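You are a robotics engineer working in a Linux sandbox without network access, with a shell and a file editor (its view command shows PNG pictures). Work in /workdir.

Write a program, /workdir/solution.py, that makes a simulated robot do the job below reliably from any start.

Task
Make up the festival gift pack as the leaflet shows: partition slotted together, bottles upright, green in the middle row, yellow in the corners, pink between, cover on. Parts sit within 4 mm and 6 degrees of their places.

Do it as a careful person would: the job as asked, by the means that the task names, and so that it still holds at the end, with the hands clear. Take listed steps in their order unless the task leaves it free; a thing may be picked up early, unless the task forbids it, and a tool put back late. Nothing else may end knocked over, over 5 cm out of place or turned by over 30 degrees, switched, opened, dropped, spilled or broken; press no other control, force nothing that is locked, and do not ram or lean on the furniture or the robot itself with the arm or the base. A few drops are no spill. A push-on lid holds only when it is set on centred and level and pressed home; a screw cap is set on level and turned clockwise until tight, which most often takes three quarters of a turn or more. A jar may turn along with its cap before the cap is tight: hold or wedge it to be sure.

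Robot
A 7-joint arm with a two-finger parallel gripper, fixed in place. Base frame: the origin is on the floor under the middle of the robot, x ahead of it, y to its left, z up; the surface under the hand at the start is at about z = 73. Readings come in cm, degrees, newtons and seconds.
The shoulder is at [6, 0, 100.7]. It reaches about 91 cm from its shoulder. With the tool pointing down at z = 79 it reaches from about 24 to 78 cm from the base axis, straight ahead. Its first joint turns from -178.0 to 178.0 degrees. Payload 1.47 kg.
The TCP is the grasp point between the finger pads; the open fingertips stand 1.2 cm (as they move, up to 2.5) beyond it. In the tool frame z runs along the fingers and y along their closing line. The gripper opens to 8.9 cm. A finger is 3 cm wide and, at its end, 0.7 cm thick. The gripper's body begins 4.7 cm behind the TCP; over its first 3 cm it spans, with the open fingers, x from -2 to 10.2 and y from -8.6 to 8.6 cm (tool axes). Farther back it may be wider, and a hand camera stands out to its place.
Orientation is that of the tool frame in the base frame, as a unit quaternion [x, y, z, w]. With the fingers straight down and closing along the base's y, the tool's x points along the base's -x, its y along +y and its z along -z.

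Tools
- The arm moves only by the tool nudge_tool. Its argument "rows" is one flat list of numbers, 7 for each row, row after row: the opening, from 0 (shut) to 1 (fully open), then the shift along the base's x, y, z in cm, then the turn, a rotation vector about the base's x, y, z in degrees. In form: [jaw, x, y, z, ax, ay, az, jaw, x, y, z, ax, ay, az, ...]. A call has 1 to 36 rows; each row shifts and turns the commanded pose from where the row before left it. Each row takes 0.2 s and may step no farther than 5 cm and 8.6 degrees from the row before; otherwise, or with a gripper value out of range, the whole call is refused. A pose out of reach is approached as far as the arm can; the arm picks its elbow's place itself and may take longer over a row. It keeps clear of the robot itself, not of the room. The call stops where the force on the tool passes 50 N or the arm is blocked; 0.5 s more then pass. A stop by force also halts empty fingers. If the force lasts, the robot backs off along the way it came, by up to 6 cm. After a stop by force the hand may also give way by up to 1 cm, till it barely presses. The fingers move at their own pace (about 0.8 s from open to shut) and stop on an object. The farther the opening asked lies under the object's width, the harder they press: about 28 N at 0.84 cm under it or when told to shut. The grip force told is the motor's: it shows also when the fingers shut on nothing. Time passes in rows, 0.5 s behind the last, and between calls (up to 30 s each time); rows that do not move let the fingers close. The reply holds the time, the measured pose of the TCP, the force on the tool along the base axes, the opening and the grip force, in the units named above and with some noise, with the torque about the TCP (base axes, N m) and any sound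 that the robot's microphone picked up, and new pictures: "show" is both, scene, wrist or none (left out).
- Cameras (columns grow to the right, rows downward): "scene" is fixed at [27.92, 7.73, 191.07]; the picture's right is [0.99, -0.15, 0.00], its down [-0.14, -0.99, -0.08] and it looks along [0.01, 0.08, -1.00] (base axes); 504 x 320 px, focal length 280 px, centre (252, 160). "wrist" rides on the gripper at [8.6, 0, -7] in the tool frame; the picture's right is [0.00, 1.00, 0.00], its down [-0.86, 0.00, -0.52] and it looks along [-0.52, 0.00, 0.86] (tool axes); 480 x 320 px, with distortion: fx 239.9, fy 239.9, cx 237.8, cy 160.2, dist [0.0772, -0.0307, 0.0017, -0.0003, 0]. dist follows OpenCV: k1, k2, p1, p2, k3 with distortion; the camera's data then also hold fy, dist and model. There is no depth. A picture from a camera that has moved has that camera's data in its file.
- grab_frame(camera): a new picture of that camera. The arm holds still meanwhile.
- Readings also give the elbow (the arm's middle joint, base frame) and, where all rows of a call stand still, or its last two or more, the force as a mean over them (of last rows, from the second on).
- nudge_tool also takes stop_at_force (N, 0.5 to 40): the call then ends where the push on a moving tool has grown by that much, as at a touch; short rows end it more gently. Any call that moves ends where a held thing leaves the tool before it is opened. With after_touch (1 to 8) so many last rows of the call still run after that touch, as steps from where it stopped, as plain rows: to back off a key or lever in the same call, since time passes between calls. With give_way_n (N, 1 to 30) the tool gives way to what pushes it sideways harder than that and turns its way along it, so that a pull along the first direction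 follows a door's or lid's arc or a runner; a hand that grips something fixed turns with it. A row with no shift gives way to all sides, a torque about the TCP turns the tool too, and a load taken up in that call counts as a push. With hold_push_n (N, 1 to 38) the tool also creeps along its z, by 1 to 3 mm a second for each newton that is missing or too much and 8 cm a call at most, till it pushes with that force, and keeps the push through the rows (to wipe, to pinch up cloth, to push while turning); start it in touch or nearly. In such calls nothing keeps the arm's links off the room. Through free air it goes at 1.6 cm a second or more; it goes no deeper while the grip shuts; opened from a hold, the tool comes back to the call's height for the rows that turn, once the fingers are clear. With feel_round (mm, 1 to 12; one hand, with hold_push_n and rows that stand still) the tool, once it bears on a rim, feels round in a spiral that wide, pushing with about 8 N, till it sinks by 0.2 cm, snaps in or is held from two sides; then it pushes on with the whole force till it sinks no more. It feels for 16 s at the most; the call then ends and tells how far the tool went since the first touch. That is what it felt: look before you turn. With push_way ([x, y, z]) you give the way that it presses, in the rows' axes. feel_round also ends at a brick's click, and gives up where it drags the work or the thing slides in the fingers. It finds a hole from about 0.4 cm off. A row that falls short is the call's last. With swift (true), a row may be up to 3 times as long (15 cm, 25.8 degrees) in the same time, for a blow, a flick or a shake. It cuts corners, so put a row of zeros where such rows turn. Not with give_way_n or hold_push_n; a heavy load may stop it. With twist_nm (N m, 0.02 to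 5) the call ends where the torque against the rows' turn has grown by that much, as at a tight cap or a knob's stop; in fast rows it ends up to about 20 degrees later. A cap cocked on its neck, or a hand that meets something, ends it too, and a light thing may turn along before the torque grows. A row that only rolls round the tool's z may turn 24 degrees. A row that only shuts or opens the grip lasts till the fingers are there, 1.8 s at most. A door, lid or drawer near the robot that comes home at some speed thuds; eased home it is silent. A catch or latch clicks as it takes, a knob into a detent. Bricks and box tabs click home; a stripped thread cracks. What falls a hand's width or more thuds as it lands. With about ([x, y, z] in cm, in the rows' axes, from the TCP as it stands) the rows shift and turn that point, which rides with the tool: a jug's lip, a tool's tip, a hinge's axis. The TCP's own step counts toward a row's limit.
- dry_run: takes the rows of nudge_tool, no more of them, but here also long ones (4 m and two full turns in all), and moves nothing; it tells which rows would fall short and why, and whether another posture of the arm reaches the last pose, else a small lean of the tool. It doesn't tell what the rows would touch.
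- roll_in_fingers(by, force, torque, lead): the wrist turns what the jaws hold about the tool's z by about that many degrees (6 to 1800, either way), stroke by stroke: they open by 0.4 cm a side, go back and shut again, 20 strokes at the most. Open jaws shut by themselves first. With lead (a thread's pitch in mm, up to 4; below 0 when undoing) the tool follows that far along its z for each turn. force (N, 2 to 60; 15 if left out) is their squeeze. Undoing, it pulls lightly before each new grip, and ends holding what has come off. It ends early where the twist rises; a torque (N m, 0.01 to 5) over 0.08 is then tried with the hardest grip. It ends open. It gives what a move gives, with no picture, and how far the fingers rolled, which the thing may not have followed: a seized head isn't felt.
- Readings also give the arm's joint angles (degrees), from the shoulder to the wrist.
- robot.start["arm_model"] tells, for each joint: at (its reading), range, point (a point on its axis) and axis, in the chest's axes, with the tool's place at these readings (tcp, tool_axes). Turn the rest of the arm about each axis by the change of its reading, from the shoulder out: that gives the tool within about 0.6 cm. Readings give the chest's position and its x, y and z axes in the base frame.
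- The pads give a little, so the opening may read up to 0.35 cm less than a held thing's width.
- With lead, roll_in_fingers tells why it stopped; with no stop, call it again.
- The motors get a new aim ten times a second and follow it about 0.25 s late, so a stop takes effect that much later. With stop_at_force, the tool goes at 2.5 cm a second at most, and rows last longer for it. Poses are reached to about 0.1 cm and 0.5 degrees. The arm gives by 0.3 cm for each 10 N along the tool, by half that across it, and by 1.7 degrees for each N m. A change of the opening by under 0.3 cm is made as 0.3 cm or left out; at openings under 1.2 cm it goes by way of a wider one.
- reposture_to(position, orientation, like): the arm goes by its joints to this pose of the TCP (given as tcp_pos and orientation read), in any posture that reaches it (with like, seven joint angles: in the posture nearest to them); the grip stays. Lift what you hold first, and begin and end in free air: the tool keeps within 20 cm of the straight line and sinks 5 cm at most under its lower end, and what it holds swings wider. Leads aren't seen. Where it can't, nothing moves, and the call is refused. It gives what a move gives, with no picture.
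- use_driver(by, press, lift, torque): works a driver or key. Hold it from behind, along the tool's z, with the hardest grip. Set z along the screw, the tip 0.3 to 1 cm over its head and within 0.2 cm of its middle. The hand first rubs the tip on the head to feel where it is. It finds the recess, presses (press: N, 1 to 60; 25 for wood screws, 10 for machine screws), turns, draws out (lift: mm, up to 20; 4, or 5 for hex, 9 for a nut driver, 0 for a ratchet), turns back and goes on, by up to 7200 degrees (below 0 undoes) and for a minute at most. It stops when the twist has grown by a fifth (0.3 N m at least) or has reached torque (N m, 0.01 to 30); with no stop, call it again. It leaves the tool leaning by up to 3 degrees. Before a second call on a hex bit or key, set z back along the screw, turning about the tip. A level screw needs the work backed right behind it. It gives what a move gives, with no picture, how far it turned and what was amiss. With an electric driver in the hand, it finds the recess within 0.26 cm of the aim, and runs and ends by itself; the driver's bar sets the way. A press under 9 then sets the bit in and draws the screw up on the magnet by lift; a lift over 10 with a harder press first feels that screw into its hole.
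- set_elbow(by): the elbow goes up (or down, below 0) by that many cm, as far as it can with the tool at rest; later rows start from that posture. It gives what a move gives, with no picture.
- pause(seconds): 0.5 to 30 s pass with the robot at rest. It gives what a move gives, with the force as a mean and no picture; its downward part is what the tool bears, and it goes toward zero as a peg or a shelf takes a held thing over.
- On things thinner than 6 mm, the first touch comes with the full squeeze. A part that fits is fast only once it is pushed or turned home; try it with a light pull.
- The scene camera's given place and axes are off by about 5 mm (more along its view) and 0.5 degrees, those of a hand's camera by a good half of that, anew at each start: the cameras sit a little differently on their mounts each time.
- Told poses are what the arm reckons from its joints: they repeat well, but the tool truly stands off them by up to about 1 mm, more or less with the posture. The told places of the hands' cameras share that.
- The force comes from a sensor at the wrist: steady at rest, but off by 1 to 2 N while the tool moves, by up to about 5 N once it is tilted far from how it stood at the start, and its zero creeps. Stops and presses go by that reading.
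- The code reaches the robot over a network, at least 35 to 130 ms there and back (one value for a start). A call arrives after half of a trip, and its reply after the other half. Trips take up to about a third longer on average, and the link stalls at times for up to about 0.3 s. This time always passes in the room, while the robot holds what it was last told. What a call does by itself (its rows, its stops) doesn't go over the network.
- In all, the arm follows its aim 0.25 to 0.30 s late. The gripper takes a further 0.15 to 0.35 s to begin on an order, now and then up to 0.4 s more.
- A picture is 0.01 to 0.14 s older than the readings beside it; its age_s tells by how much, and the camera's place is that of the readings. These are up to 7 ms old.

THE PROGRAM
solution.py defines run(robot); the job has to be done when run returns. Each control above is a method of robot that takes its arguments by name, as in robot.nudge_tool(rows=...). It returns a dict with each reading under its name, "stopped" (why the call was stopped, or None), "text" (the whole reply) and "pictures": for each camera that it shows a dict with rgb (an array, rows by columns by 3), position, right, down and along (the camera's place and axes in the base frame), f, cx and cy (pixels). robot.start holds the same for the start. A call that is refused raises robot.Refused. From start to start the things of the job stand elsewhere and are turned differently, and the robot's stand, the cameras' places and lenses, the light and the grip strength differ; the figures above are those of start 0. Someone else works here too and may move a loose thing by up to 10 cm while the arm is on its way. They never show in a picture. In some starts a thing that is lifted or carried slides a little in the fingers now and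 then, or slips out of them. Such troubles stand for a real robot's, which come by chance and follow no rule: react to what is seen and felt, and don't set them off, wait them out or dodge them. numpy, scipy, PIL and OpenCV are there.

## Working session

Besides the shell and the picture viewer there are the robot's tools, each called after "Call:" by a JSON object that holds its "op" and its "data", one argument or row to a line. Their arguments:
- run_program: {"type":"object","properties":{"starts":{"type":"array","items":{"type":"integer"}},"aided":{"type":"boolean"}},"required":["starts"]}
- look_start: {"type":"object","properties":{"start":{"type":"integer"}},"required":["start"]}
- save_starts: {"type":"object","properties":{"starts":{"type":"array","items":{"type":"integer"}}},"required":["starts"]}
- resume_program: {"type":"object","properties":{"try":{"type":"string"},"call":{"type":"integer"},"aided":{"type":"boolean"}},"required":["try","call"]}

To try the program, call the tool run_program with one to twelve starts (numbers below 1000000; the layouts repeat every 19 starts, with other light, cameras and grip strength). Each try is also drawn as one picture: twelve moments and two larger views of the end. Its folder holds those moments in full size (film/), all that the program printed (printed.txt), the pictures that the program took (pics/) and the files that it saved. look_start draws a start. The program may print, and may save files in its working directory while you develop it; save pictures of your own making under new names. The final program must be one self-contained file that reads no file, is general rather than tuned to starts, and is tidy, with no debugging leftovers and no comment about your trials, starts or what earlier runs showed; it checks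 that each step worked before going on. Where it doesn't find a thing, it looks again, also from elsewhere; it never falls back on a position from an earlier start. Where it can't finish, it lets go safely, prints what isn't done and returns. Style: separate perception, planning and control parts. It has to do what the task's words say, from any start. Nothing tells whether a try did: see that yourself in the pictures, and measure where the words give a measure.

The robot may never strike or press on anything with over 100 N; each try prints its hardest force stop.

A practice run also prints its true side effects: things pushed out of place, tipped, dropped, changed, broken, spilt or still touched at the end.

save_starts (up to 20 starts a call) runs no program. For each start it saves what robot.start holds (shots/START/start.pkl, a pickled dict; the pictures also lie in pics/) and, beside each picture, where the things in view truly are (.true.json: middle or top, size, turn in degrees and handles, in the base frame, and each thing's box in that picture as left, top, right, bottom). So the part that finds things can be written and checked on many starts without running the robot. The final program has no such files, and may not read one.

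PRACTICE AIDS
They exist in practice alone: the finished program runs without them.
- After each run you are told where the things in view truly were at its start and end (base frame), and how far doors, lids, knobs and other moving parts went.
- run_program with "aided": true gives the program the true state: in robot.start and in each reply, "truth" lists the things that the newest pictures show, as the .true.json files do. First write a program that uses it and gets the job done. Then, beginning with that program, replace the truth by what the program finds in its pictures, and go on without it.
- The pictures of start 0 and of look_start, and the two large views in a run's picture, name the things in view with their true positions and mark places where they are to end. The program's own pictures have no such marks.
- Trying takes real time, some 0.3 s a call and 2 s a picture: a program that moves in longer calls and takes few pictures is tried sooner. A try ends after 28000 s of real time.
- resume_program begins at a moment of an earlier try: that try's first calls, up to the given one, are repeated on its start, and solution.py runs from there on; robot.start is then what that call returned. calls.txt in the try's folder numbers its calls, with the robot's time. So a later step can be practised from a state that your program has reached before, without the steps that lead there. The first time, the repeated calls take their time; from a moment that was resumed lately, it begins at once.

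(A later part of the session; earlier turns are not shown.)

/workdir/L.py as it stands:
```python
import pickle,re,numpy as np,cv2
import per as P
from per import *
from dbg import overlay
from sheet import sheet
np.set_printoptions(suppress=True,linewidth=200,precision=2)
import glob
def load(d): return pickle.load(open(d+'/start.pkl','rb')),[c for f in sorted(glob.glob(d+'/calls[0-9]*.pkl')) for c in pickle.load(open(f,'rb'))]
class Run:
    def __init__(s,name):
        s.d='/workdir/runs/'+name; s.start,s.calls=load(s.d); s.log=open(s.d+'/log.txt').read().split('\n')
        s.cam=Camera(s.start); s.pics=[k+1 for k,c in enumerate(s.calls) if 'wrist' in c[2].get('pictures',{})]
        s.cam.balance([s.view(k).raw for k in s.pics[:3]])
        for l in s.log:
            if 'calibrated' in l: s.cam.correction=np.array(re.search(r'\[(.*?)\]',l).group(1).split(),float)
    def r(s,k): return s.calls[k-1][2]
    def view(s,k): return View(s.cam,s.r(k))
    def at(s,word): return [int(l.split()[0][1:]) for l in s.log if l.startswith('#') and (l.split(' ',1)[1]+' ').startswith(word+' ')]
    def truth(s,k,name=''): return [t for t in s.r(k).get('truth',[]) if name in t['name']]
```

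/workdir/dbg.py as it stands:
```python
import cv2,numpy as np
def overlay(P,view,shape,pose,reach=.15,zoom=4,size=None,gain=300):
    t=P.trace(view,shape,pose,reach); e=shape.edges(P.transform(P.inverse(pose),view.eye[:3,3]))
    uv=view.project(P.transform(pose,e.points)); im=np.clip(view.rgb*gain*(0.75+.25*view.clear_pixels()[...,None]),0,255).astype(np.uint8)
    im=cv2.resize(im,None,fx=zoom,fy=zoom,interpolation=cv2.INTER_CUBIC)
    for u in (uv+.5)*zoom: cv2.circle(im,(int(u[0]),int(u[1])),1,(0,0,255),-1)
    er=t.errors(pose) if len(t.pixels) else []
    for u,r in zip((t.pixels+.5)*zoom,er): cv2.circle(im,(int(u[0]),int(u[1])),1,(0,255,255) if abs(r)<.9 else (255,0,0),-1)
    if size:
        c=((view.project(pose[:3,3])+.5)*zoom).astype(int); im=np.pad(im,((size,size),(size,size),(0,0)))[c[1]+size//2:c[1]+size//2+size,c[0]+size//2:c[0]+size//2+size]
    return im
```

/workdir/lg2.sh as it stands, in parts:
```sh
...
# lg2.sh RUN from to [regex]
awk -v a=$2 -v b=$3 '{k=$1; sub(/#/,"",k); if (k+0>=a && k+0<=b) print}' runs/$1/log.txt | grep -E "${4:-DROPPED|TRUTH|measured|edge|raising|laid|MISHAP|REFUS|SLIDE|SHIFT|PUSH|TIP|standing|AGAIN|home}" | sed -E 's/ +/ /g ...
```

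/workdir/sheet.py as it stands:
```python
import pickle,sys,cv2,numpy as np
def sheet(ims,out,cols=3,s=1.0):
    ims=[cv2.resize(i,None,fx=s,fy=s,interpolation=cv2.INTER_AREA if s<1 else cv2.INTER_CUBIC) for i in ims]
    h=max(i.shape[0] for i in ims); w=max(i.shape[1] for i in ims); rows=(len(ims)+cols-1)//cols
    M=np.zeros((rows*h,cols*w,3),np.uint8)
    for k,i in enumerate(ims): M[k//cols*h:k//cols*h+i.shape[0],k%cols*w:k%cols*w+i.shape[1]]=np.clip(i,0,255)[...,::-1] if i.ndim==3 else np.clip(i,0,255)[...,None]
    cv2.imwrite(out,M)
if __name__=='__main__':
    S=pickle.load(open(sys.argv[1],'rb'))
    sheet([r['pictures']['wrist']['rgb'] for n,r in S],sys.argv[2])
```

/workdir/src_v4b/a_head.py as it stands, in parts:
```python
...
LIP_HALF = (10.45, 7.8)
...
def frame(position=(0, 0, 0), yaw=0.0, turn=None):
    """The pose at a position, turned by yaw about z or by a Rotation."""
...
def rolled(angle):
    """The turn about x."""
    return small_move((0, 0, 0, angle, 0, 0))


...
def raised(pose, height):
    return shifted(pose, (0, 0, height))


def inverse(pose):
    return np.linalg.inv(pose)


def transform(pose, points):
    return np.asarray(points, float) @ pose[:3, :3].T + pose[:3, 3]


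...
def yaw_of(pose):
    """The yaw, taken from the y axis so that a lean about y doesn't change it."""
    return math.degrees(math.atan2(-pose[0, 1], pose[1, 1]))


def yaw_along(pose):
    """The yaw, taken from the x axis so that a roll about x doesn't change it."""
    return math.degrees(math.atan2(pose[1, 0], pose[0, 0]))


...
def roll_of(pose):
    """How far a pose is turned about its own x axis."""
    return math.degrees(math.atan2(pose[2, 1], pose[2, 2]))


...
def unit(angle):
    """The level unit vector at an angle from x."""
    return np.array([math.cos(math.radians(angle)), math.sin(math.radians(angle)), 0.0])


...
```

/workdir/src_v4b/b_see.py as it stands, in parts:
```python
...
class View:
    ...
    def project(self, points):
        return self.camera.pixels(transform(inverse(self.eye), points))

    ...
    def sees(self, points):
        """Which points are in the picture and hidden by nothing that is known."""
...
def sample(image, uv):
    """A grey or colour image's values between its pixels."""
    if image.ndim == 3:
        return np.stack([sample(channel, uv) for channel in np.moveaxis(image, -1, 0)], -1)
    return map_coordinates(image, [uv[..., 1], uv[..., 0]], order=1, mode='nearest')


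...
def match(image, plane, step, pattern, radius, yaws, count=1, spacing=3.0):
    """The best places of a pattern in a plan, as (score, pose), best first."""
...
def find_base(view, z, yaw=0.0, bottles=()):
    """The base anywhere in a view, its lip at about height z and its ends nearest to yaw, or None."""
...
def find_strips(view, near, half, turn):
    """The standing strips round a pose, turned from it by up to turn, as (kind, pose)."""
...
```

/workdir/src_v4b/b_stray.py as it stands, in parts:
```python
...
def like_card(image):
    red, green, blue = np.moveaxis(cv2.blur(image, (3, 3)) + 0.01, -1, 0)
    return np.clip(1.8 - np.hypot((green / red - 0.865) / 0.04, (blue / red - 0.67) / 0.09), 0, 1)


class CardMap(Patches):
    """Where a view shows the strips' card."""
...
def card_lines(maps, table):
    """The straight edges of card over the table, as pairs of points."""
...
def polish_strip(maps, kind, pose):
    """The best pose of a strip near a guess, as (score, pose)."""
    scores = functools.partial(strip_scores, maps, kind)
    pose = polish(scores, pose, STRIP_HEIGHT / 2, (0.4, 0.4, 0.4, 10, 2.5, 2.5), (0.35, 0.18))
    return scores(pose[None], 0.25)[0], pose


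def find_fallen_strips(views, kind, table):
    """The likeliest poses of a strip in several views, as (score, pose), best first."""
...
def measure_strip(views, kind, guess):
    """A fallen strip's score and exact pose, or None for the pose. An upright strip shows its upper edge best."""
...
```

View /workdir/v/b.png

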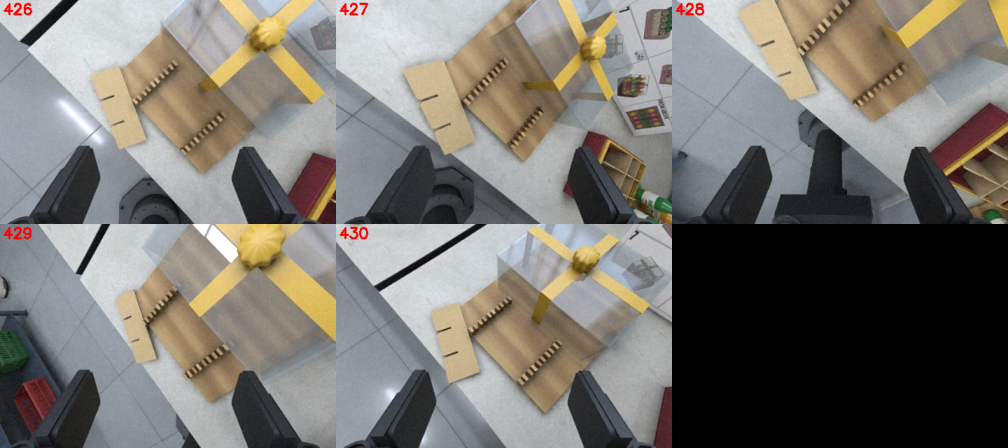

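View /workdir/v/a.png

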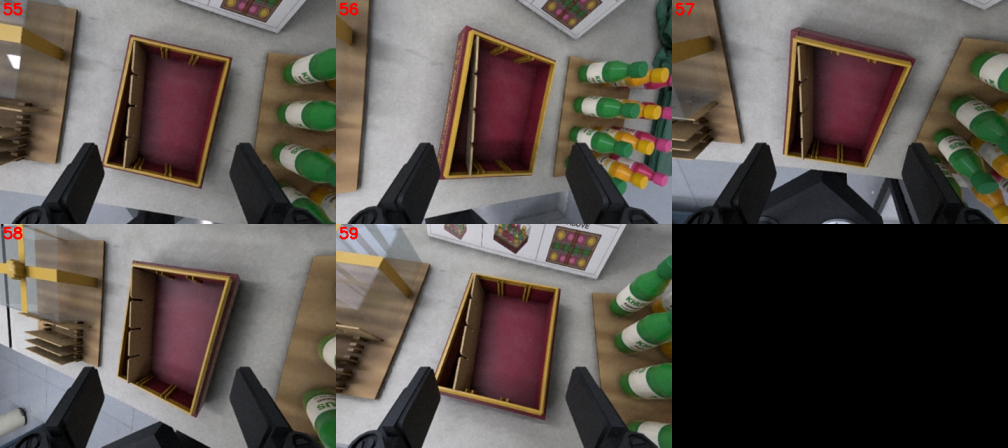

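```bash
cd /workdir && cat > t87.py <<'E'
from L import *
R=Run('046_start14')
views=[R.view(k) for k in range(426,431)]
c=np.array([-5.1,68.1,73.85])
for v in views:
    uv=v.project(c[None]+[[0.5,-1.3,0]])[0].astype(int); px=cv2.blur(v.rgb,(5,5))[uv[1],uv[0]]
    print(uv,px,px[1]/px[0],px[2]/px[0],like_card(v.rgb)[uv[1],uv[0]], v.raw[uv[1],uv[0]])
maps=[CardMap(v) for v in views]
L=card_lines(maps,73.0)
print([(i,l.round(1).tolist()) for i,l in enumerate(L) if np.linalg.norm(l.mean(0)-c)<9])
for s,p in find_fallen_strips(views,'short',73.0)[:4]: print(s,transform(p,(0,0,-3)),yaw_along(p),roll_of(p))
for roll in (85,-85,95,-95):
  for yaw in (-68,112):
    g=frame(c,yaw)@rolled(roll)@frame((0,0,3))
    s,p=polish_strip(maps,'short',g); print(roll,yaw,s,transform(p,(0,0,-3)),yaw_along(p),roll_of(p))
print(R.cam.gain)
E
python t87.py
```

```text
[173 164] [0.66 0.6  0.47] 0.9019806 0.709008 0.69850993 [205 185 132]
[159 166] [0.6  0.55 0.43] 0.9054505 0.7077333 0.6882067 [181 164 114]
[164  93] [0.68 0.61 0.48] 0.899026 0.71543443 0.7445562 [203 181 130]
[195 156] [0.65 0.58 0.46] 0.898629 0.70864826 0.7922913 [190 172 121]
[171 173] [0.63 0.57 0.45] 0.9018274 0.7126247 0.65367126 [187 169 120]
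[(0, [[-2.6, 69.5, 74.2], [-5.0, 75.9, 74.4]]), (6, [[3.5, 73.0, 74.7], [-1.3, 68.6, 74.3]]), (10, [[-2.3, 69.8, 74.5], [0.5, 66.6, 73.4]]), (13, [[1.0, 70.8, 75.2], [-0.8, 69.1, 75.4]]), (14, [[2.9, 63.7, 78.3], [-1.8, 68.9, 74.7]]), (15, [[-4.0, 72.9, 73.3], [-3.0, 70.3, 73.4]]), (25, [[-1.7, 68.9, 73.8], [0.0, 67.1, 74.2]]), (29, [[-8.6, 70.0, 73.7], [-6.5, 70.8, 73.5]]), (34, [[-6.4, 70.1, 74.2], [-8.5, 69.3, 73.8]]), (36, [[-8.6, 69.9, 73.7], [-6.4, 70.8, 74.0]]), (40, [[-6.3, 65.2, 73.5], [-4.4, 66.0, 73.4]]), (51, [[0.5, 62.4, 74.6], [-2.1, 68.6, 74.4]]), (53, [[-6.9, 64.9, 73.6], [-4.4, 65.9, 73.9]]), (54, [[-4.0, 65.7, 74.5], [-6.4, 64.8, 74.4]]), (56, [[-4.3, 65.4, 73.7], [-6.7, 64.4, 73.5]]), (58, [[-5.1, 60.0, 73.7], [0.1, 62.0, 74.1]]), (65, [[-5.3, 59.8, 72.8], [0.1, 61.9, 73.3]]), (75, [[-8.7, 68.8, 73.1], [-7.2, 65.1, 73.2]])]
0.27720812 [ 2.9  68.65 74.84] -45.703540204348776 -77.55629165447121
0.2705602 [-5.26 68.15 73.44] -68.31486564519301 -79.54340681522997
0.26303616 [ 8.49 63.16 74.17] -44.87787232802903 -87.55416866055069
0.25476465 [ 6.94 64.57 75.46] -44.83326473636859 -79.32595624241456
85 -68 0.1678385 [-5.27 68.16 73.36] -68.29214279682782 100.1558581478862
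85 112 0.2706468 [-5.26 68.15 73.41] 111.6530464027428 79.97159608313132
-85 -68 0.27132314 [-5.27 68.15 73.42] -68.33809858333557 -79.67930304982946
-85 112 0.16754091 [-5.28 68.16 73.34] 111.75647976572577 -100.06837546533825
95 -68 0.16812354 [-5.27 68.15 73.36] -68.31108129601017 100.13731971917686
95 112 0.27047652 [-5.25 68.15 73.43] 111.69370882125311 79.97790246290462
-95 -68 0.27064058 [-5.25 68.15 73.43] -68.3880343085209 -80.06378071290726
-95 112 0.16806702 [-5.27 68.15 73.35] 111.6603666772022 -100.2521858226829
[0. 0. 0.]
```

```bash
cd /workdir && cat > t88.py <<'E'
from L import *
import os,sys
from multiprocessing import Pool
def one(name):
    try: R=Run(name)
    except Exception as e: return None
    rows=[];tops=[];wood=[];tab=[]
    for k in R.pics:
        r=R.r(k)
        if 'truth' not in r: return None
        T=r['truth']; v=None
        fl=[t for t in T if 'partition' in t['name'] and t['tilt']>78]
        if fl and r['finger_gap']>8:
            v=R.view(k); img=cv2.blur(v.rgb,(3,3))
            for t in fl:
                pts=np.array(t['centre'])+np.outer([-4,-1.3,1.3,4],unit(t['yaw']))+[0,0,.15]
                if v.sees(pts).all():
                    px=np.median(sample(img,v.project(pts)),0); rows.append(np.r_[px[1]/px[0],px[2]/px[0],px[0]])
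    for l in R.log:
        m=re.match(r'#(\d+) strip \[\[(.*?)\] yaw (\S+)',l)
        if m and not tops:
            k=int(m.group(1)); v=R.view(k); p=frame(np.array(m.group(2).split(),float),float(m.group(3)))
            pts=transform(p,[(x,0,0) for x in np.arange(-7,7,.3)])
            px=np.median(sample(v.rgb,v.project(pts)),0); tops.append(np.r_[px[1]/px[0],px[2]/px[0],px[0]])
    if rows and tops: return name,len(rows),np.median(rows,0),np.std(rows,0),tops[0]
names=[n for n in sorted(os.listdir('runs')) if n>='034' and os.path.exists(f'runs/{n}/calls00.pkl')]
seen=set()
with Pool(8) as p:
    for o in p.imap(one,names):
        if o and o[0].split('_')[1] not in seen:
            seen.add(o[0].split('_')[1]); print(o[0],o[1],*[np.round(x,3).tolist() for x in o[2:]])
E
nproc; time python t88.py
```

```text
2
043_start5 11 [0.8809999823570251, 0.6850000023841858, 0.6299999952316284] [0.004000000189989805, 0.003000000026077032, 0.03500000014901161] [0.8870000243186951, 0.7260000109672546, 0.6119999885559082]
044_start3 10 [0.8899999856948853, 0.6970000267028809, 0.6470000147819519] [0.0010000000474974513, 0.003000000026077032, 0.03500000014901161] [0.9010000228881836, 0.746999979019165, 0.6859999895095825]
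045_start0 14 [0.8939999938011169, 0.7089999914169312, 0.6470000147819519] [0.0010000000474974513, 0.0020000000949949026, 0.023000000044703484] [0.9020000100135803, 0.7329999804496765, 0.6069999933242798]
045_start1 22 [0.8569999933242798, 0.6579999923706055, 0.4860000014305115] [0.004999999888241291, 0.00800000037997961, 0.02800000086426735] [0.8880000114440918, 0.7239999771118164, 0.5789999961853027]
045_start12 39 [0.890999972820282, 0.7139999866485596, 0.621999979019165] [0.0010000000474974513, 0.0020000000949949026, 0.028999999165534973] [0.8989999890327454, 0.7459999918937683, 0.6129999756813049]
045_start8 39 [0.8870000243186951, 0.6779999732971191, 0.652999997138977] [0.0020000000949949026, 0.003000000026077032, 0.03700000047683716] [0.9049999713897705, 0.7310000061988831, 0.621999979019165]
046_start11 23 [0.8700000047683716, 0.6740000247955322, 0.5149999856948853] [0.01899999938905239, 0.039000000804662704, 0.03099999949336052] [0.890999972820282, 0.7319999933242798, 0.5720000267028809]
046_start14 283 [0.9010000228881836, 0.7129999995231628, 0.6430000066757202] [0.003000000026077032, 0.00800000037997961, 0.03400000184774399] [0.9110000133514404, 0.7540000081062317, 0.6069999933242798]
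046_start16 108 [0.8650000095367432, 0.6729999780654907, 0.6129999756813049] [0.009999999776482582, 0.017999999225139618, 0.03999999910593033] [0.9089999794960022, 0.7409999966621399, 0.6539999842643738]
046_start4 33 [0.8859999775886536, 0.6850000023841858, 0.5920000076293945] [0.003000000026077032, 0.003000000026077032, 0.03799999877810478] [0.8939999938011169, 0.7350000143051147, 0.5559999942779541]
real	0m7.129s
user	0m7.689s
sys	0m4.397s
```

```bash
cd /workdir && ls runs | tr '\n' ' ' | cut -c1-900; echo; grep -c ' fallen ' runs/*/log.txt | grep -v ':0' | tr '\n' ' ' | sed 's#runs/##g; s#/log.txt##g'; df -h . | tail -1; cat ed.py
```

```text
002_start1 003_start0 004_start0 005_start0 006_start1 006_start11 006_start14 006_start16 006_start2 006_start3 006_start8 006_start9 007_start0 007_start1 008_start0 008_start1 009_start0 010_start0 010_start1 011_start0 012_start0 013_start0 013_start2 013_start3 013_start4 013_start5 013_start6 014_start0 014_start3 014_start5 015_start1 015_start10 015_start12 015_start2 015_start5 015_start7 016_start11 016_start13 016_start14 016_start15 016_start16 016_start17 016_start18 016_start2 016_start4 016_start6 016_start8 016_start9 017_start0 017_start11 017_start14 017_start2 017_start6 017_start8 018_start20 018_start21 018_start22 018_start23 018_start24 018_start25 019_start21 019_start23 019_start26 019_start27 019_start28 019_start29 019_start30 019_start31 019_start32 019_start33 019_start34 019_start35 020_start0 020_start1 020_start2 020_start3 020_start4 020_start5 020_start7

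021_start0:10 021_start2:5 021_start5:10 021_start8:10 022_start5:5 022_start8:4 023_start39:2 024_start0:20 024_start11:5 024_start3:9 024_start4:10 024_start5:2 024_start7:9 024_start8:1 025_start0:11 025_start1:2 025_start11:2 025_start12:2 025_start14:5 025_start2:5 025_start3:1 025_start4:4 025_start5:3 025_start6:2 025_start7:9 025_start8:3 026_start0:2 026_start11:15 026_start12:15 026_start2:2 026_start3:1 026_start4:2 026_start6:6 026_start7:11 027_start1:3 027_start11:13 027_start12:12 027_start3:18 027_start4:4 027_start6:12 027_start7:3 028_start1:7 028_start11:20 028_start12:12 028_start6:7 030_start11:7 030_start12:4 030_start3:4 030_start4:2 030_start6:10 030_start7:9 032_start11:4 032_start12:11 032_start4:12 032_start6:5 032_start7:3 039_start3:3 041_start52:2 043_start5:1 044_start3:3 044_start5:1 045_start0:2 045_start1:5 045_start12:30 045_start14:3 045_start3:3 045_start8:3 046_start1:20 046_start11:4 046_start12:10 046_start14:47 046_start16:13 046_start3:9 046_start4:6 046_start6:40 /dev/vda        252G   17G   65G  21% /
def sub(path, old, new):
    s=open(path).read(); assert s.count(old)==1,(old,s.count(old)); open(path,'w').write(s.replace(old,new))
def span(path, a, b, new):
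    s=open(path).read(); assert s.count(a)==1,(a,s.count(a)); i=s.index(a); j=s.index(b,i); open(path,'w').write(s[:i]+new+s[j:])
A='src/a_head.py'; B='src/b_see.py'; C='src/c_plan.py'; D='src/d_ctl.py'
```

```bash
cd /workdir && ls -d runs/*/calls00.pkl | wc -l; ls -d runs/*/calls00.pkl | sed 's#runs/##; s#/calls00.pkl##' | tr '\n' ' ' | cut -c1-700; echo; cat > t89.py <<'E'
# gathers the view sets of fallen-strip searches with the true strips
from L import *
import os
sets=[]
for n in sorted(os.listdir('runs')):
    if n<'024' or not os.path.exists(f'runs/{n}/calls00.pkl'): continue
    log=open(f'runs/{n}/log.txt').read()
    ks=[int(k) for k in re.findall(r'#(\d+) fallen',log)]
    if not ks: continue
    R=Run(n); seen=set()
    for k in ks:
        if not all(j in R.pics for j in range(k-4,k+1)) or 'truth' not in R.r(k): continue
        T={}
        for j in range(k-4,k+1):
            for t in R.truth(j,'partition'):
                if t['tilt']>4.5: T[tuple(np.round(t['centre']))]=t
        eye=tuple(np.round(np.array(R.r(k-4)['tcp_pos'])/4))
        key=(eye,tuple(sorted(T)))
        if key in seen or not T: continue
        seen.add(key)
        sets.append((n,k,[R.view(j) for j in range(k-4,k+1)],list(T.values())))
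print(len(sets)); pickle.dump(sets,open('/tmp/sets.pkl','wb'))
E
time python t89.py
```

```text
156
019_start21 019_start23 019_start26 019_start27 019_start28 019_start29 019_start30 019_start31 019_start32 019_start33 019_start34 019_start35 020_start0 020_start1 020_start2 020_start3 020_start4 020_start5 020_start7 020_start8 021_start0 021_start2 021_start5 021_start8 022_start2 022_start5 022_start8 023_start10 023_start13 023_start33 023_start36 023_start37 023_start38 023_start39 023_start9 024_start0 024_start11 024_start14 024_start2 024_start3 024_start4 024_start5 024_start7 024_start8 025_start0 025_start1 025_start11 025_start12 025_start14 025_start2 025_start3 025_start4 025_start5 025_start6 025_start7 025_start8 026_start0 026_start11 026_start12 026_start2 026_start3 026

239
real	0m5.884s
user	0m3.893s
sys	0m1.583s
```

```bash
cd /workdir && cat > t90.py <<'E'
import os; os.environ['OMP_NUM_THREADS']='1'; os.environ['OPENBLAS_NUM_THREADS']='1'
from L import *
import sys,time
from multiprocessing import Pool
cv2.setNumThreads(1)
sets=pickle.load(open('/tmp/sets.pkl','rb'))
def old(image):
    red, green, blue = np.moveaxis(cv2.blur(image, (3, 3)) + 0.01, -1, 0)
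    return np.clip(1.8 - np.hypot((green / red - 0.865) / 0.04, (blue / red - 0.67) / 0.09), 0, 1)
def new(image):
    red, green, blue = np.moveaxis(cv2.blur(image, (3, 3)) + 0.01, -1, 0)
    return np.clip(1.8 - np.hypot((green / red - 0.875) / 0.05, (blue / red - 0.675) / 0.09), 0, 1)
def one(i):
    n,k,views,T=sets[i]; t=T[0]; kind=t['name'].split()[0]; out=[]
    for f in (old,new):
        P.like_card=f
        found=find_fallen_strips(views,kind,73.0)
        def true(p): return any(np.linalg.norm(transform(p,(0,0,-3))-u['centre'])<1.3 for u in T)
        allT=[np.array(u['centre']) for u in Run_truth[i]]
        good=max([s for s,p in found if true(p)],default=0)
        bad=max([s for s,p in found if not any(np.linalg.norm(transform(p,(0,0,-3))-c)<5 for c in allT)],default=0)
        out+= [good,bad]
    return i,n,k,t['tilt'],out
Run_truth={i:s[3] for i,s in enumerate(sets)}
# one set per fallen strip: the one whose first view is nearest
best={}
for i,(n,k,views,T) in enumerate(sets):
    key=(n,tuple(np.round(np.array(T[0]['centre'])/2)))
    d=np.linalg.norm(views[0].project(np.array([T[0]['centre']]))[0]-[240,160])
    if key not in best or d<best[key][0]: best[key]=(d,i)
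ids=[i for d,i in best.values() if d<170]
print(len(ids),flush=True)
with Pool(2) as p: res=p.map(one,ids,chunksize=1)
pickle.dump(res,open('/tmp/res.pkl','wb'))
A=np.array([r[4] for r in res])
for th in (0.3,0.4): print(th,'good',(A[:,[0,2]]>th).sum(0),'bad',(A[:,[1,3]]>th).sum(0))
print('mean',A.mean(0))
for r in res:
    if min(r[4][0],r[4][2])<0.36: print(r[1],r[2],r[3],np.round(r[4],2))
E
time python t90.py
```

```text
155
Still running in the background as job /tmp/bash_jobs.1000/ef978e9602b4 (pid 11277).
```

```bash
cd /workdir && grep -n 'SLIDE' runs/046_start1/log.txt | sed -E 's/np.float64//g; s/(\.[0-9]{2})[0-9]+/\1/g' | cut -c1-150 | head -5; cat > t91.py <<'E'
from L import *
R=Run('046_start1')
k=R.at('SLIDE')[1]
for j in range(k-6,k+8):
    n,kw,r=R.calls[j-1]
    print(j,n[:6],len(kw.get('rows',[]))//7,{a:b for a,b in kw.items() if a in('hold_push_n','stop_at_force')},r['tcp_pos'],r['finger_gap'],r['wrist_force'],(r['stopped'] or '')[:20])
print([(t['name'][:14],t['centre'],t['yaw'],t['tilt']) for t in R.truth(k-7) if 'ottle' not in t['name']]); print([p for p in R.pics if k-15<p<k+3])
E
python t91.py
```

```text
85:#173 SLIDE [-0.73 -1.31  0.  ] Grip(turn=0, lean=0, depth=-0.8, opening=0.0, along=(0.0), aside=0.0, askew=0.0, lead_in=())
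102:#209 SLIDE [-0.37 -1.45  0.  ] Grip(turn=0, lean=0, depth=-0.8, opening=0.0, along=(0.0), aside=0.0, askew=0.0, lead_in=())
119:#245 SLIDE [-0.37 -1.45  0.  ] Grip(turn=0, lean=0, depth=-0.8, opening=0.0, along=(0.0), aside=0.0, askew=0.0, lead_in=())
136:#281 SLIDE [-0.74 -1.31  0.  ] Grip(turn=0, lean=0, depth=-0.8, opening=0.0, along=(0.0), aside=0.0, askew=0.0, lead_in=())
151:#317 SLIDE [-0.75 -1.3   0.  ] Grip(turn=0, lean=0, depth=-0.8, opening=0.0, along=(0.0), aside=0.0, askew=0.0, lead_in=())
203 repost 0 {} [-0.41, 54.83, 97.99] 8.88 [0.2, -0.1, -0.3] 
204 nudge_ 7 {} [-0.36, 54.79, 85.23] 6.88 [0.1, -0.1, -0.2] 
205 nudge_ 23 {'stop_at_force': 5.0} [1.25, 56.46, 76.52] 6.88 [0.2, 0.0, -0.2] 
206 nudge_ 14 {'stop_at_force': 3.0} [1.23, 56.46, 76.45] 6.88 [-0.1, -0.3, 0.7] stopped in row 3: th
207 nudge_ 9 {'hold_push_n': 4.0} [1.3, 56.58, 76.39] 6.91 [0.2, -1.1, 4.2] 
208 nudge_ 6 {'hold_push_n': 4.0} [1.37, 56.66, 76.91] 5.25 [2.3, 0.6, 5.2] 
209 nudge_ 4 {} [1.17, 56.43, 77.51] 6.91 [0.2, 0.0, -0.4] 
210 nudge_ 10 {} [1.23, 56.46, 98.13] 6.91 [0.1, -0.2, -0.6] 
211 repost 0 {} [-3.21, 61.67, 98.05] 6.91 [0.3, -0.1, -0.5] 
212 nudge_ 8 {} [-3.19, 61.69, 81.52] 0.0 [0.2, 0.1, -0.4] 
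213 nudge_ 26 {'stop_at_force': 3.0} [-3.17, 61.72, 76.09] 0.0 [0.3, -0.5, 0.7] stopped in row 24: t
214 nudge_ 10 {'hold_push_n': 4.0} [-3.51, 60.41, 75.91] 0.0 [0.6, 1.1, 2.5] 
215 nudge_ 11 {} [-3.54, 60.23, 97.67] 0.0 [0.4, -0.2, -0.7] 
216 repost 0 {} [24.02, 37.83, 98.1] 0.0 [0.3, -0.2, -0.1] 
[('gift pack base', [30.6, 48.5, 76.0], -130.0, 0), ('gift pack cove', [13.7, 78.7, 79.5], -44.0, 0), ('long partition', [28.5, 50.2, 76.8], -130.0, 0), ('long partition', [32.6, 46.7, 76.8], -130.0, 0), ('short partitio', [-3.0, 61.6, 73.6], -44.0, 98), ('short partitio', [1.3, 66.0, 76.8], -44.0, 0), ('short partitio', [2.9, 67.6, 76.8], -44.0, 0)]
[197, 198, 199, 200, 201]
```

```bash
cd /workdir && for r in $(grep -l 'SLIDE \[' runs/*/log.txt); do echo $r | sed 's#runs/##; s#/log.txt##'; grep -E 'SLIDE|TRUTH' $r | sed -E 's/np.float64//g; s/(\.[0-9]{2})[0-9]+/\1/g; s/, depth.*along/ along/; s/, aside.*//; s/ +/ /g' | grep -B1 -A1 'SLIDE \[' | grep -v '^--' | cut -c1-110 | head -7; done; cat /tmp/bash_jobs.1000/ef978e9602b4/stdout
```

```text
027_start1
#177 TRUTH ((short (-3.80 60.70 73.10) -45.00 90))
#197 SLIDE [ 0.32 -1.16 0. ] Grip(turn=180, lean=0 along=(0.0)
#210 TRUTH ((short (-3.50 59.80 73.10) -45.00 90))
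#232 SLIDE [0. 0. 0.] Grip(turn=180, lean=0 along=(0.0)
027_start11
#210 TRUTH ((short (6.00 42.50 74.50) -43.00 116))
#233 SLIDE [ 1.3 -4.31 0. ] Grip(turn=270, lean=0 along=(0.0)
#246 TRUTH ((short (6.80 43.50 74.70) -43.00 122))
#269 SLIDE [-2.06 -2.18 0. ] Grip(turn=270, lean=0 along=(0.0)
#282 TRUTH ((short (7.20 44.00 74.80) -43.00 125))
#305 SLIDE [-1.04 -4.38 0. ] Grip(turn=270, lean=0 along=(0.0)
#318 TRUTH ((short (7.10 43.70 74.70) -43.00 123))
027_start12
#138 TRUTH ((long (29.50 60.60 73.60) -148.00 96))
#160 SLIDE [2. 0.06 0. ] Grip(turn=180, lean=0 along=(0.0)
#173 TRUTH ((long (29.60 62.60 73.10) -137.00 90))
#188 SLIDE [7.8 1.78 0. ] Grip(turn=180, lean=0 along=(0.0)
#201 TRUTH ((long (36.50 64.30 73.10) -137.00 90))
#223 SLIDE [4.38 1.03 0. ] Grip(turn=0, lean=8 along=(0.0)
#236 TRUTH ((long (39.30 62.90 73.10) -159.00 90))
027_start6
#124 TRUTH ((long (26.70 51.70 73.10) -132.00 90))
#140 SLIDE [2.86 0.91 0. ] Grip(turn=0, lean=0 along=(0.0)
#153 TRUTH ((long (29.10 52.50 73.10) -132.00 90))
#176 SLIDE [5.4 5.9 0. ] Grip(turn=0, lean=0 along=(0.0)
#189 TRUTH ((long (26.90 54.80 73.10) -133.00 90))
#205 SLIDE [7.65 2.34 0. ] Grip(turn=180, lean=0 along=(0.0)
#218 TRUTH ((long (33.20 56.80 73.10) -133.00 90))
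028_start12
#115 TRUTH ((long (29.20 59.90 73.60) -155.00 95))
#130 SLIDE [7.24 3.41 0. ] Grip(turn=0, lean=0 along=(0.0)
#144 TRUTH ((long (35.90 63.20 73.10) -152.00 90))
#167 SLIDE [7.06 3.76 0. ] Grip(turn=180, lean=0 along=(-1.88)
#181 TRUTH ((long (38.10 64.10 73.10) -153.00 90))
#204 SLIDE [7.09 3.71 0. ] Grip(turn=180, lean=8 along=(-1.88)
#217 TRUTH ((long (40.70 65.00 73.10) -152.00 90))
028_start6
#137 TRUTH ((long (23.00 49.90 73.10) -135.00 90))
#153 SLIDE [ 0.85 -0.85 0. ] Grip(turn=0, lean=0 along=(0.0)
#166 TRUTH ((long (23.80 49.10 73.10) -133.00 90))
#182 SLIDE [0. 0. 0.] Grip(turn=0, lean=0 along=(0.0)
030_start7
#243 TRUTH ((short (9.00 54.80 74.60) -61.00 119))
#267 SLIDE [-9.66 10.14 0. ] Grip(turn=180, lean=0 along=(0.0)
#281 TRUTH ((short (9.00 55.10 74.60) -61.00 119))
#305 SLIDE [-9.63 10.16 0. ] Grip(turn=180, lean=0 along=(0.0)
#319 TRUTH ((short (9.10 55.40 74.60) -61.00 119))
#343 SLIDE [-9.59 10.2 0. ] Grip(turn=180, lean=0 along=(0.0)
#357 TRUTH ((short (9.10 55.60 74.60) -62.00 119))
046_start1
#150 TRUTH ((short (-3.00 61.60 73.60) -44.00 98))
#173 SLIDE [-0.73 -1.31 0. ] Grip(turn=0, lean=0 along=(0.0)
#186 TRUTH ((short (-3.00 61.60 73.60) -44.00 98))
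#209 SLIDE [-0.37 -1.45 0. ] Grip(turn=0, lean=0 along=(0.0)
#222 TRUTH ((short (-3.00 61.60 73.60) -44.00 98))
#245 SLIDE [-0.37 -1.45 0. ] Grip(turn=0, lean=0 along=(0.0)
#258 TRUTH ((short (-3.00 61.60 73.60) -44.00 98))
046_start14
#196 TRUTH ((short (-1.90 62.70 74.50) -49.00 116))
#219 SLIDE [-2.95 -0.56 0. ] Grip(turn=180, lean=0 along=(0.0)
#232 TRUTH ((short (-2.30 62.40 74.50) -50.00 117))
#255 SLIDE [-0.28 -2.99 0. ] Grip(turn=180, lean=0 along=(0.0)
#267 TRUTH ((short (-5.20 68.00 73.70) -68.00 85))
046_start16
#101 TRUTH ((long (32.80 56.40 73.10) -133.00 90))
#117 SLIDE [-2.87 -0.88 0. ] Grip(turn=0, lean=0 along=(0.0)
#130 TRUTH ((long (30.30 55.70 73.10) -133.00 90))
#154 SLIDE [-1.02 -1.1 0. ] Grip(turn=0, lean=0 along=(0.0)
#167 TRUTH ((long (29.50 54.80 73.10) -133.00 90))
046_start4
#192 TRUTH ((short (0.30 47.70 73.60) -48.00 98))
#215 SLIDE [-1.47 -0.32 0. ] Grip(turn=0, lean=0 along=(0.0)
#228 TRUTH ((short (-0.70 47.90 73.10) -48.00 90))
#243 SLIDE [-1.43 0.45 0. ] Grip(turn=180, lean=0 along=(0.0)
#256 TRUTH ((short (-1.80 48.40 73.10) -48.00 90))
155
```

```bash
cd /workdir && cat > t92.py <<'E'
from L import *
import time
R=Run('046_start6')
views=[R.view(k) for k in range(55,60)]
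print([(t['name'][:14],t['centre'],t['yaw'],t['tilt']) for t in R.truth(55) if t['name'][:6] in('gift p','long p')])
base=find_base(views[0],79.0).pose
t=time.time(); S=find_strips(views[0],raised(base,0.8),LIP_HALF,90); print(time.time()-t)
P.note=lambda *w: print('   ',[ (round(float(x),2) if np.isscalar(x) else (x.support.round(2),x.matches) if isinstance(x,Fit) else None) for x in w[1:]])
for kind,p in S:
    print(kind,p[:3,3],round(yaw_of(p)),transform(inverse(base),p[:3,3]))
    s,q=measure_strip(views,kind,p)
    if q is not None: print('  ->',s,transform(q,(0,0,-3)),yaw_along(q),roll_of(q))
c=np.array([29.6,41.4,76.8])
for v in views:
    uv=v.project(c[None]+[[0,0,1.0]])[0].astype(int); px=cv2.blur(v.rgb,(3,3))[uv[1],uv[0]]
    print(uv,px,px[1]/px[0],px[2]/px[0])
E
python t92.py; cat /tmp/bash_jobs.1000/ef978e9602b4/stdout
```

```text
[('gift pack base', [33.3, 37.3, 76.0], 41.0, 0), ('gift pack cove', [15.6, 65.8, 79.5], -45.0, 0), ('long partition', [29.6, 41.4, 76.8], -131.0, 10), ('long partition', [7.9, 58.2, 76.8], -45.0, 0)]
2.7410144805908203
long [38.42 31.64 79.86] 41 [ 0.1 -7.7  0.8]
    [0.01, 6.6, None, None, (np.float64(0.21), 84)]
short [25.65 30.32 79.86] -49 [-10.4  -0.3   0.8]
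    [0.03, -27.09, None, None, (np.float64(0.32), 119)]
long [28.39 43.46 79.86] 41 [0.3 7.8 0.8]
    [0.01, 15.0, None, None, (np.float64(0.27), 118)]
short [41.13 44.21 79.86] -49 [10.4 -0.   0.8]
    [0.02, 4.18, None, None, (np.float64(0.41), 157)]
long [29.34 41.9  79.86] 49 [0.  6.  0.8]
    [0.25, 16.69, None, None, (np.float64(0.98), 450)]
    [(np.float64(0.51), 452), 0.04]
  -> 0.24518727 [28.54 42.36 76.82] 48.56344557747392 16.689073450701155
[192 151] [0.16 0.12 0.09] 0.7917359 0.5714818
[196 154] [0.31 0.26 0.21] 0.83795613 0.6798802
[191 155] [0.17 0.13 0.09] 0.73087835 0.4929587
[197 150] [0.11 0.08 0.05] 0.67431635 0.47708783
[193 149] [0.18 0.14 0.09] 0.7696414 0.5269651
155
```

```bash
cd /workdir && cat > t93.py <<'E'
import re,glob
for f in sorted(glob.glob('runs/0[2-4]*/log.txt')):
    L=open(f).read().split('\n'); tr=''
    for i,l in enumerate(L):
        if ' TRUTH ' in l: tr=l.split('TRUTH')[1]
        m=re.match(r'#(\d+) measured (\S+) (\S+) (\[.*?\])',l)
        if m and float(m.group(2))<0.4 and i+1<len(L) and ' ends ' in L[i+1]:
            print(f[5:-8],m.group(1),m.group(2),m.group(3),m.group(4),re.search(r'sup \S+',l).group(0),tr[:90])
E
python t93.py;  cat /tmp/bash_jobs.1000/ef978e9602b4/stdout
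```

```text
025_start1 50 0.24 -1.51 [ 5.28 69.51 77.74] sup 0.96  ((long  (5.30 69.40 77.90) -43.00 8))
025_start11 52 0.22 3.73 [16.02 47.72 78.03] sup 1.00  ((long  (16.10 47.70 77.70) -45.00 5))
025_start14 108 0.37 -30.28 [ 5.21 67.81 78.04] sup 0.58  ((long  (5.40 67.90 78.00) -48.00 29))
025_start2 377 0.32 -2.46 [37.25 31.97 77.83] sup 0.99  ((short (37.20 31.90 77.80) -88.00 8))
025_start5 248 0.36 1.62 [13.67 57.64 78.43] sup 0.97  ()
025_start7 66 0.35 34.02 [18.15 56.86 77.98] sup 0.56  ((long  (20.40 51.90 77.50) -63.00 35))
025_start8 97 0.17 3.03 [50.16 46.42 78.64] sup 0.97  ((long  (50.10 46.10 77.90) -102.00 8))
026_start6 51 0.23 3.28 [ 6.27 56.14 77.81] sup 0.96  ((long  (6.40 56.20 77.90) -45.00 8))
027_start11 66 0.35 10.87 [15.59 46.59 78.42] sup 0.97  ((long  (15.90 46.80 77.80) -44.00 15))
027_start7 264 0.36 -4.71 [14.2  57.32 77.7 ] sup 0.98  ((short (14.20 57.30 77.80) -63.00 9))
028_start1 50 0.21 0.14 [ 5.37 69.57 77.7 ] sup 0.96  ((long  (5.30 69.40 77.90) -43.00 8))
028_start1 202 0.33 1.12 [ 0.98 63.94 78.45] sup 0.87  ()
028_start6 51 0.18 -2.17 [ 6.2  56.26 77.76] sup 0.96  ((long  (6.30 56.40 77.90) -46.00 8))
030_start11 59 0.27 4.22 [17.2  47.77 80.93] sup 0.97  ((long  (17.20 47.90 80.80) -58.00 25))
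030_start11 211 0.30 1.24 [ 8.75 44.67 77.68] sup 0.96  ((short (8.70 44.60 77.80) -42.00 8))
030_start3 282 0.37 1.56 [ 6.01 67.93 77.56] sup 0.99  ((short (6.00 67.90 77.70) -40.00 7))
030_start6 51 0.27 -0.57 [ 5.99 56.9  77.74] sup 0.96  ((long  (5.90 56.90 77.90) -46.00 7))
030_start6 81 0.25 -2.25 [ 6.05 57.05 77.8 ] sup 0.95  ((long  (6.10 57.00 77.90) -46.00 8))
032_start11 59 0.27 -3.00 [17.22 47.75 80.97] sup 0.98  ((long  (17.30 47.80 80.70) -58.00 24))
032_start4 276 0.39 4.56 [30.11 45.05 81.43] sup 0.85  ((short (30.10 45.00 81.20) -54.00 5))
039_start3 50 0.21 -2.78 [ 6.54 70.43 77.81] sup 0.98 
039_start3 183 0.39 -0.92 [ 3.48 66.49 77.63] sup 1.00 
041_start52 94 0.29 5.98 [ 1.52 63.86 77.65] sup 0.94 
041_start52 128 0.30 1.59 [ 1.79 63.99 77.66] sup 0.97 
044_start3 62 0.18 -1.73 [35.37 52.52 79.47] sup 0.96 
044_start5 113 0.31 5.30 [11.07 56.76 77.71] sup 0.89 
045_start1 93 0.33 6.45 [ 7.98 69.58 77.67] sup 0.95 
045_start3 57 0.29 4.48 [ 6.94 71.94 78.6 ] sup 0.98 
046_start1 51 0.29 8.28 [ 7.04 66.58 78.02] sup 0.96  ((long  (7.40 66.60 78.10) -50.00 15))
046_start1 108 0.23 5.88 [ 5.79 70.5  78.38] sup 0.97  ((long  (6.20 70.60 77.90) -44.00 8))
046_start11 51 0.17 1.42 [13.23 49.63 78.15] sup 0.98  ((long  (13.30 49.80 77.90) -43.00 8))
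046_start12 216 0.33 -0.27 [ 7.66 67.65 76.51] sup 0.99  ((short (35.60 47.30 80.40) -75.00 12))
046_start12 237 0.26 2.19 [35.61 47.23 80.61] sup 0.94  ((short (35.60 47.30 80.40) -75.00 12))
046_start12 354 0.27 -0.01 [14.75 72.93 85.6 ] sup 0.92  ((long  (35.50 44.40 79.40) -164.00 16))
046_start12 481 0.25 -0.95 [14.81 72.96 85.51] sup 0.92  ((long  (35.20 44.30 79.50) -163.00 16))
046_start12 598 0.25 -0.90 [14.82 72.98 85.58] sup 0.92  ((long  (35.50 44.40 79.40) -163.00 16))
046_start12 723 0.26 -1.41 [14.8  72.86 85.68] sup 0.92  ((long  (35.50 44.40 79.40) -164.00 16))
046_start3 137 0.23 0.40 [18.35 65.66 79.36] sup 0.99  ((long  (18.30 65.60 79.50) -31.00 16))
155
```

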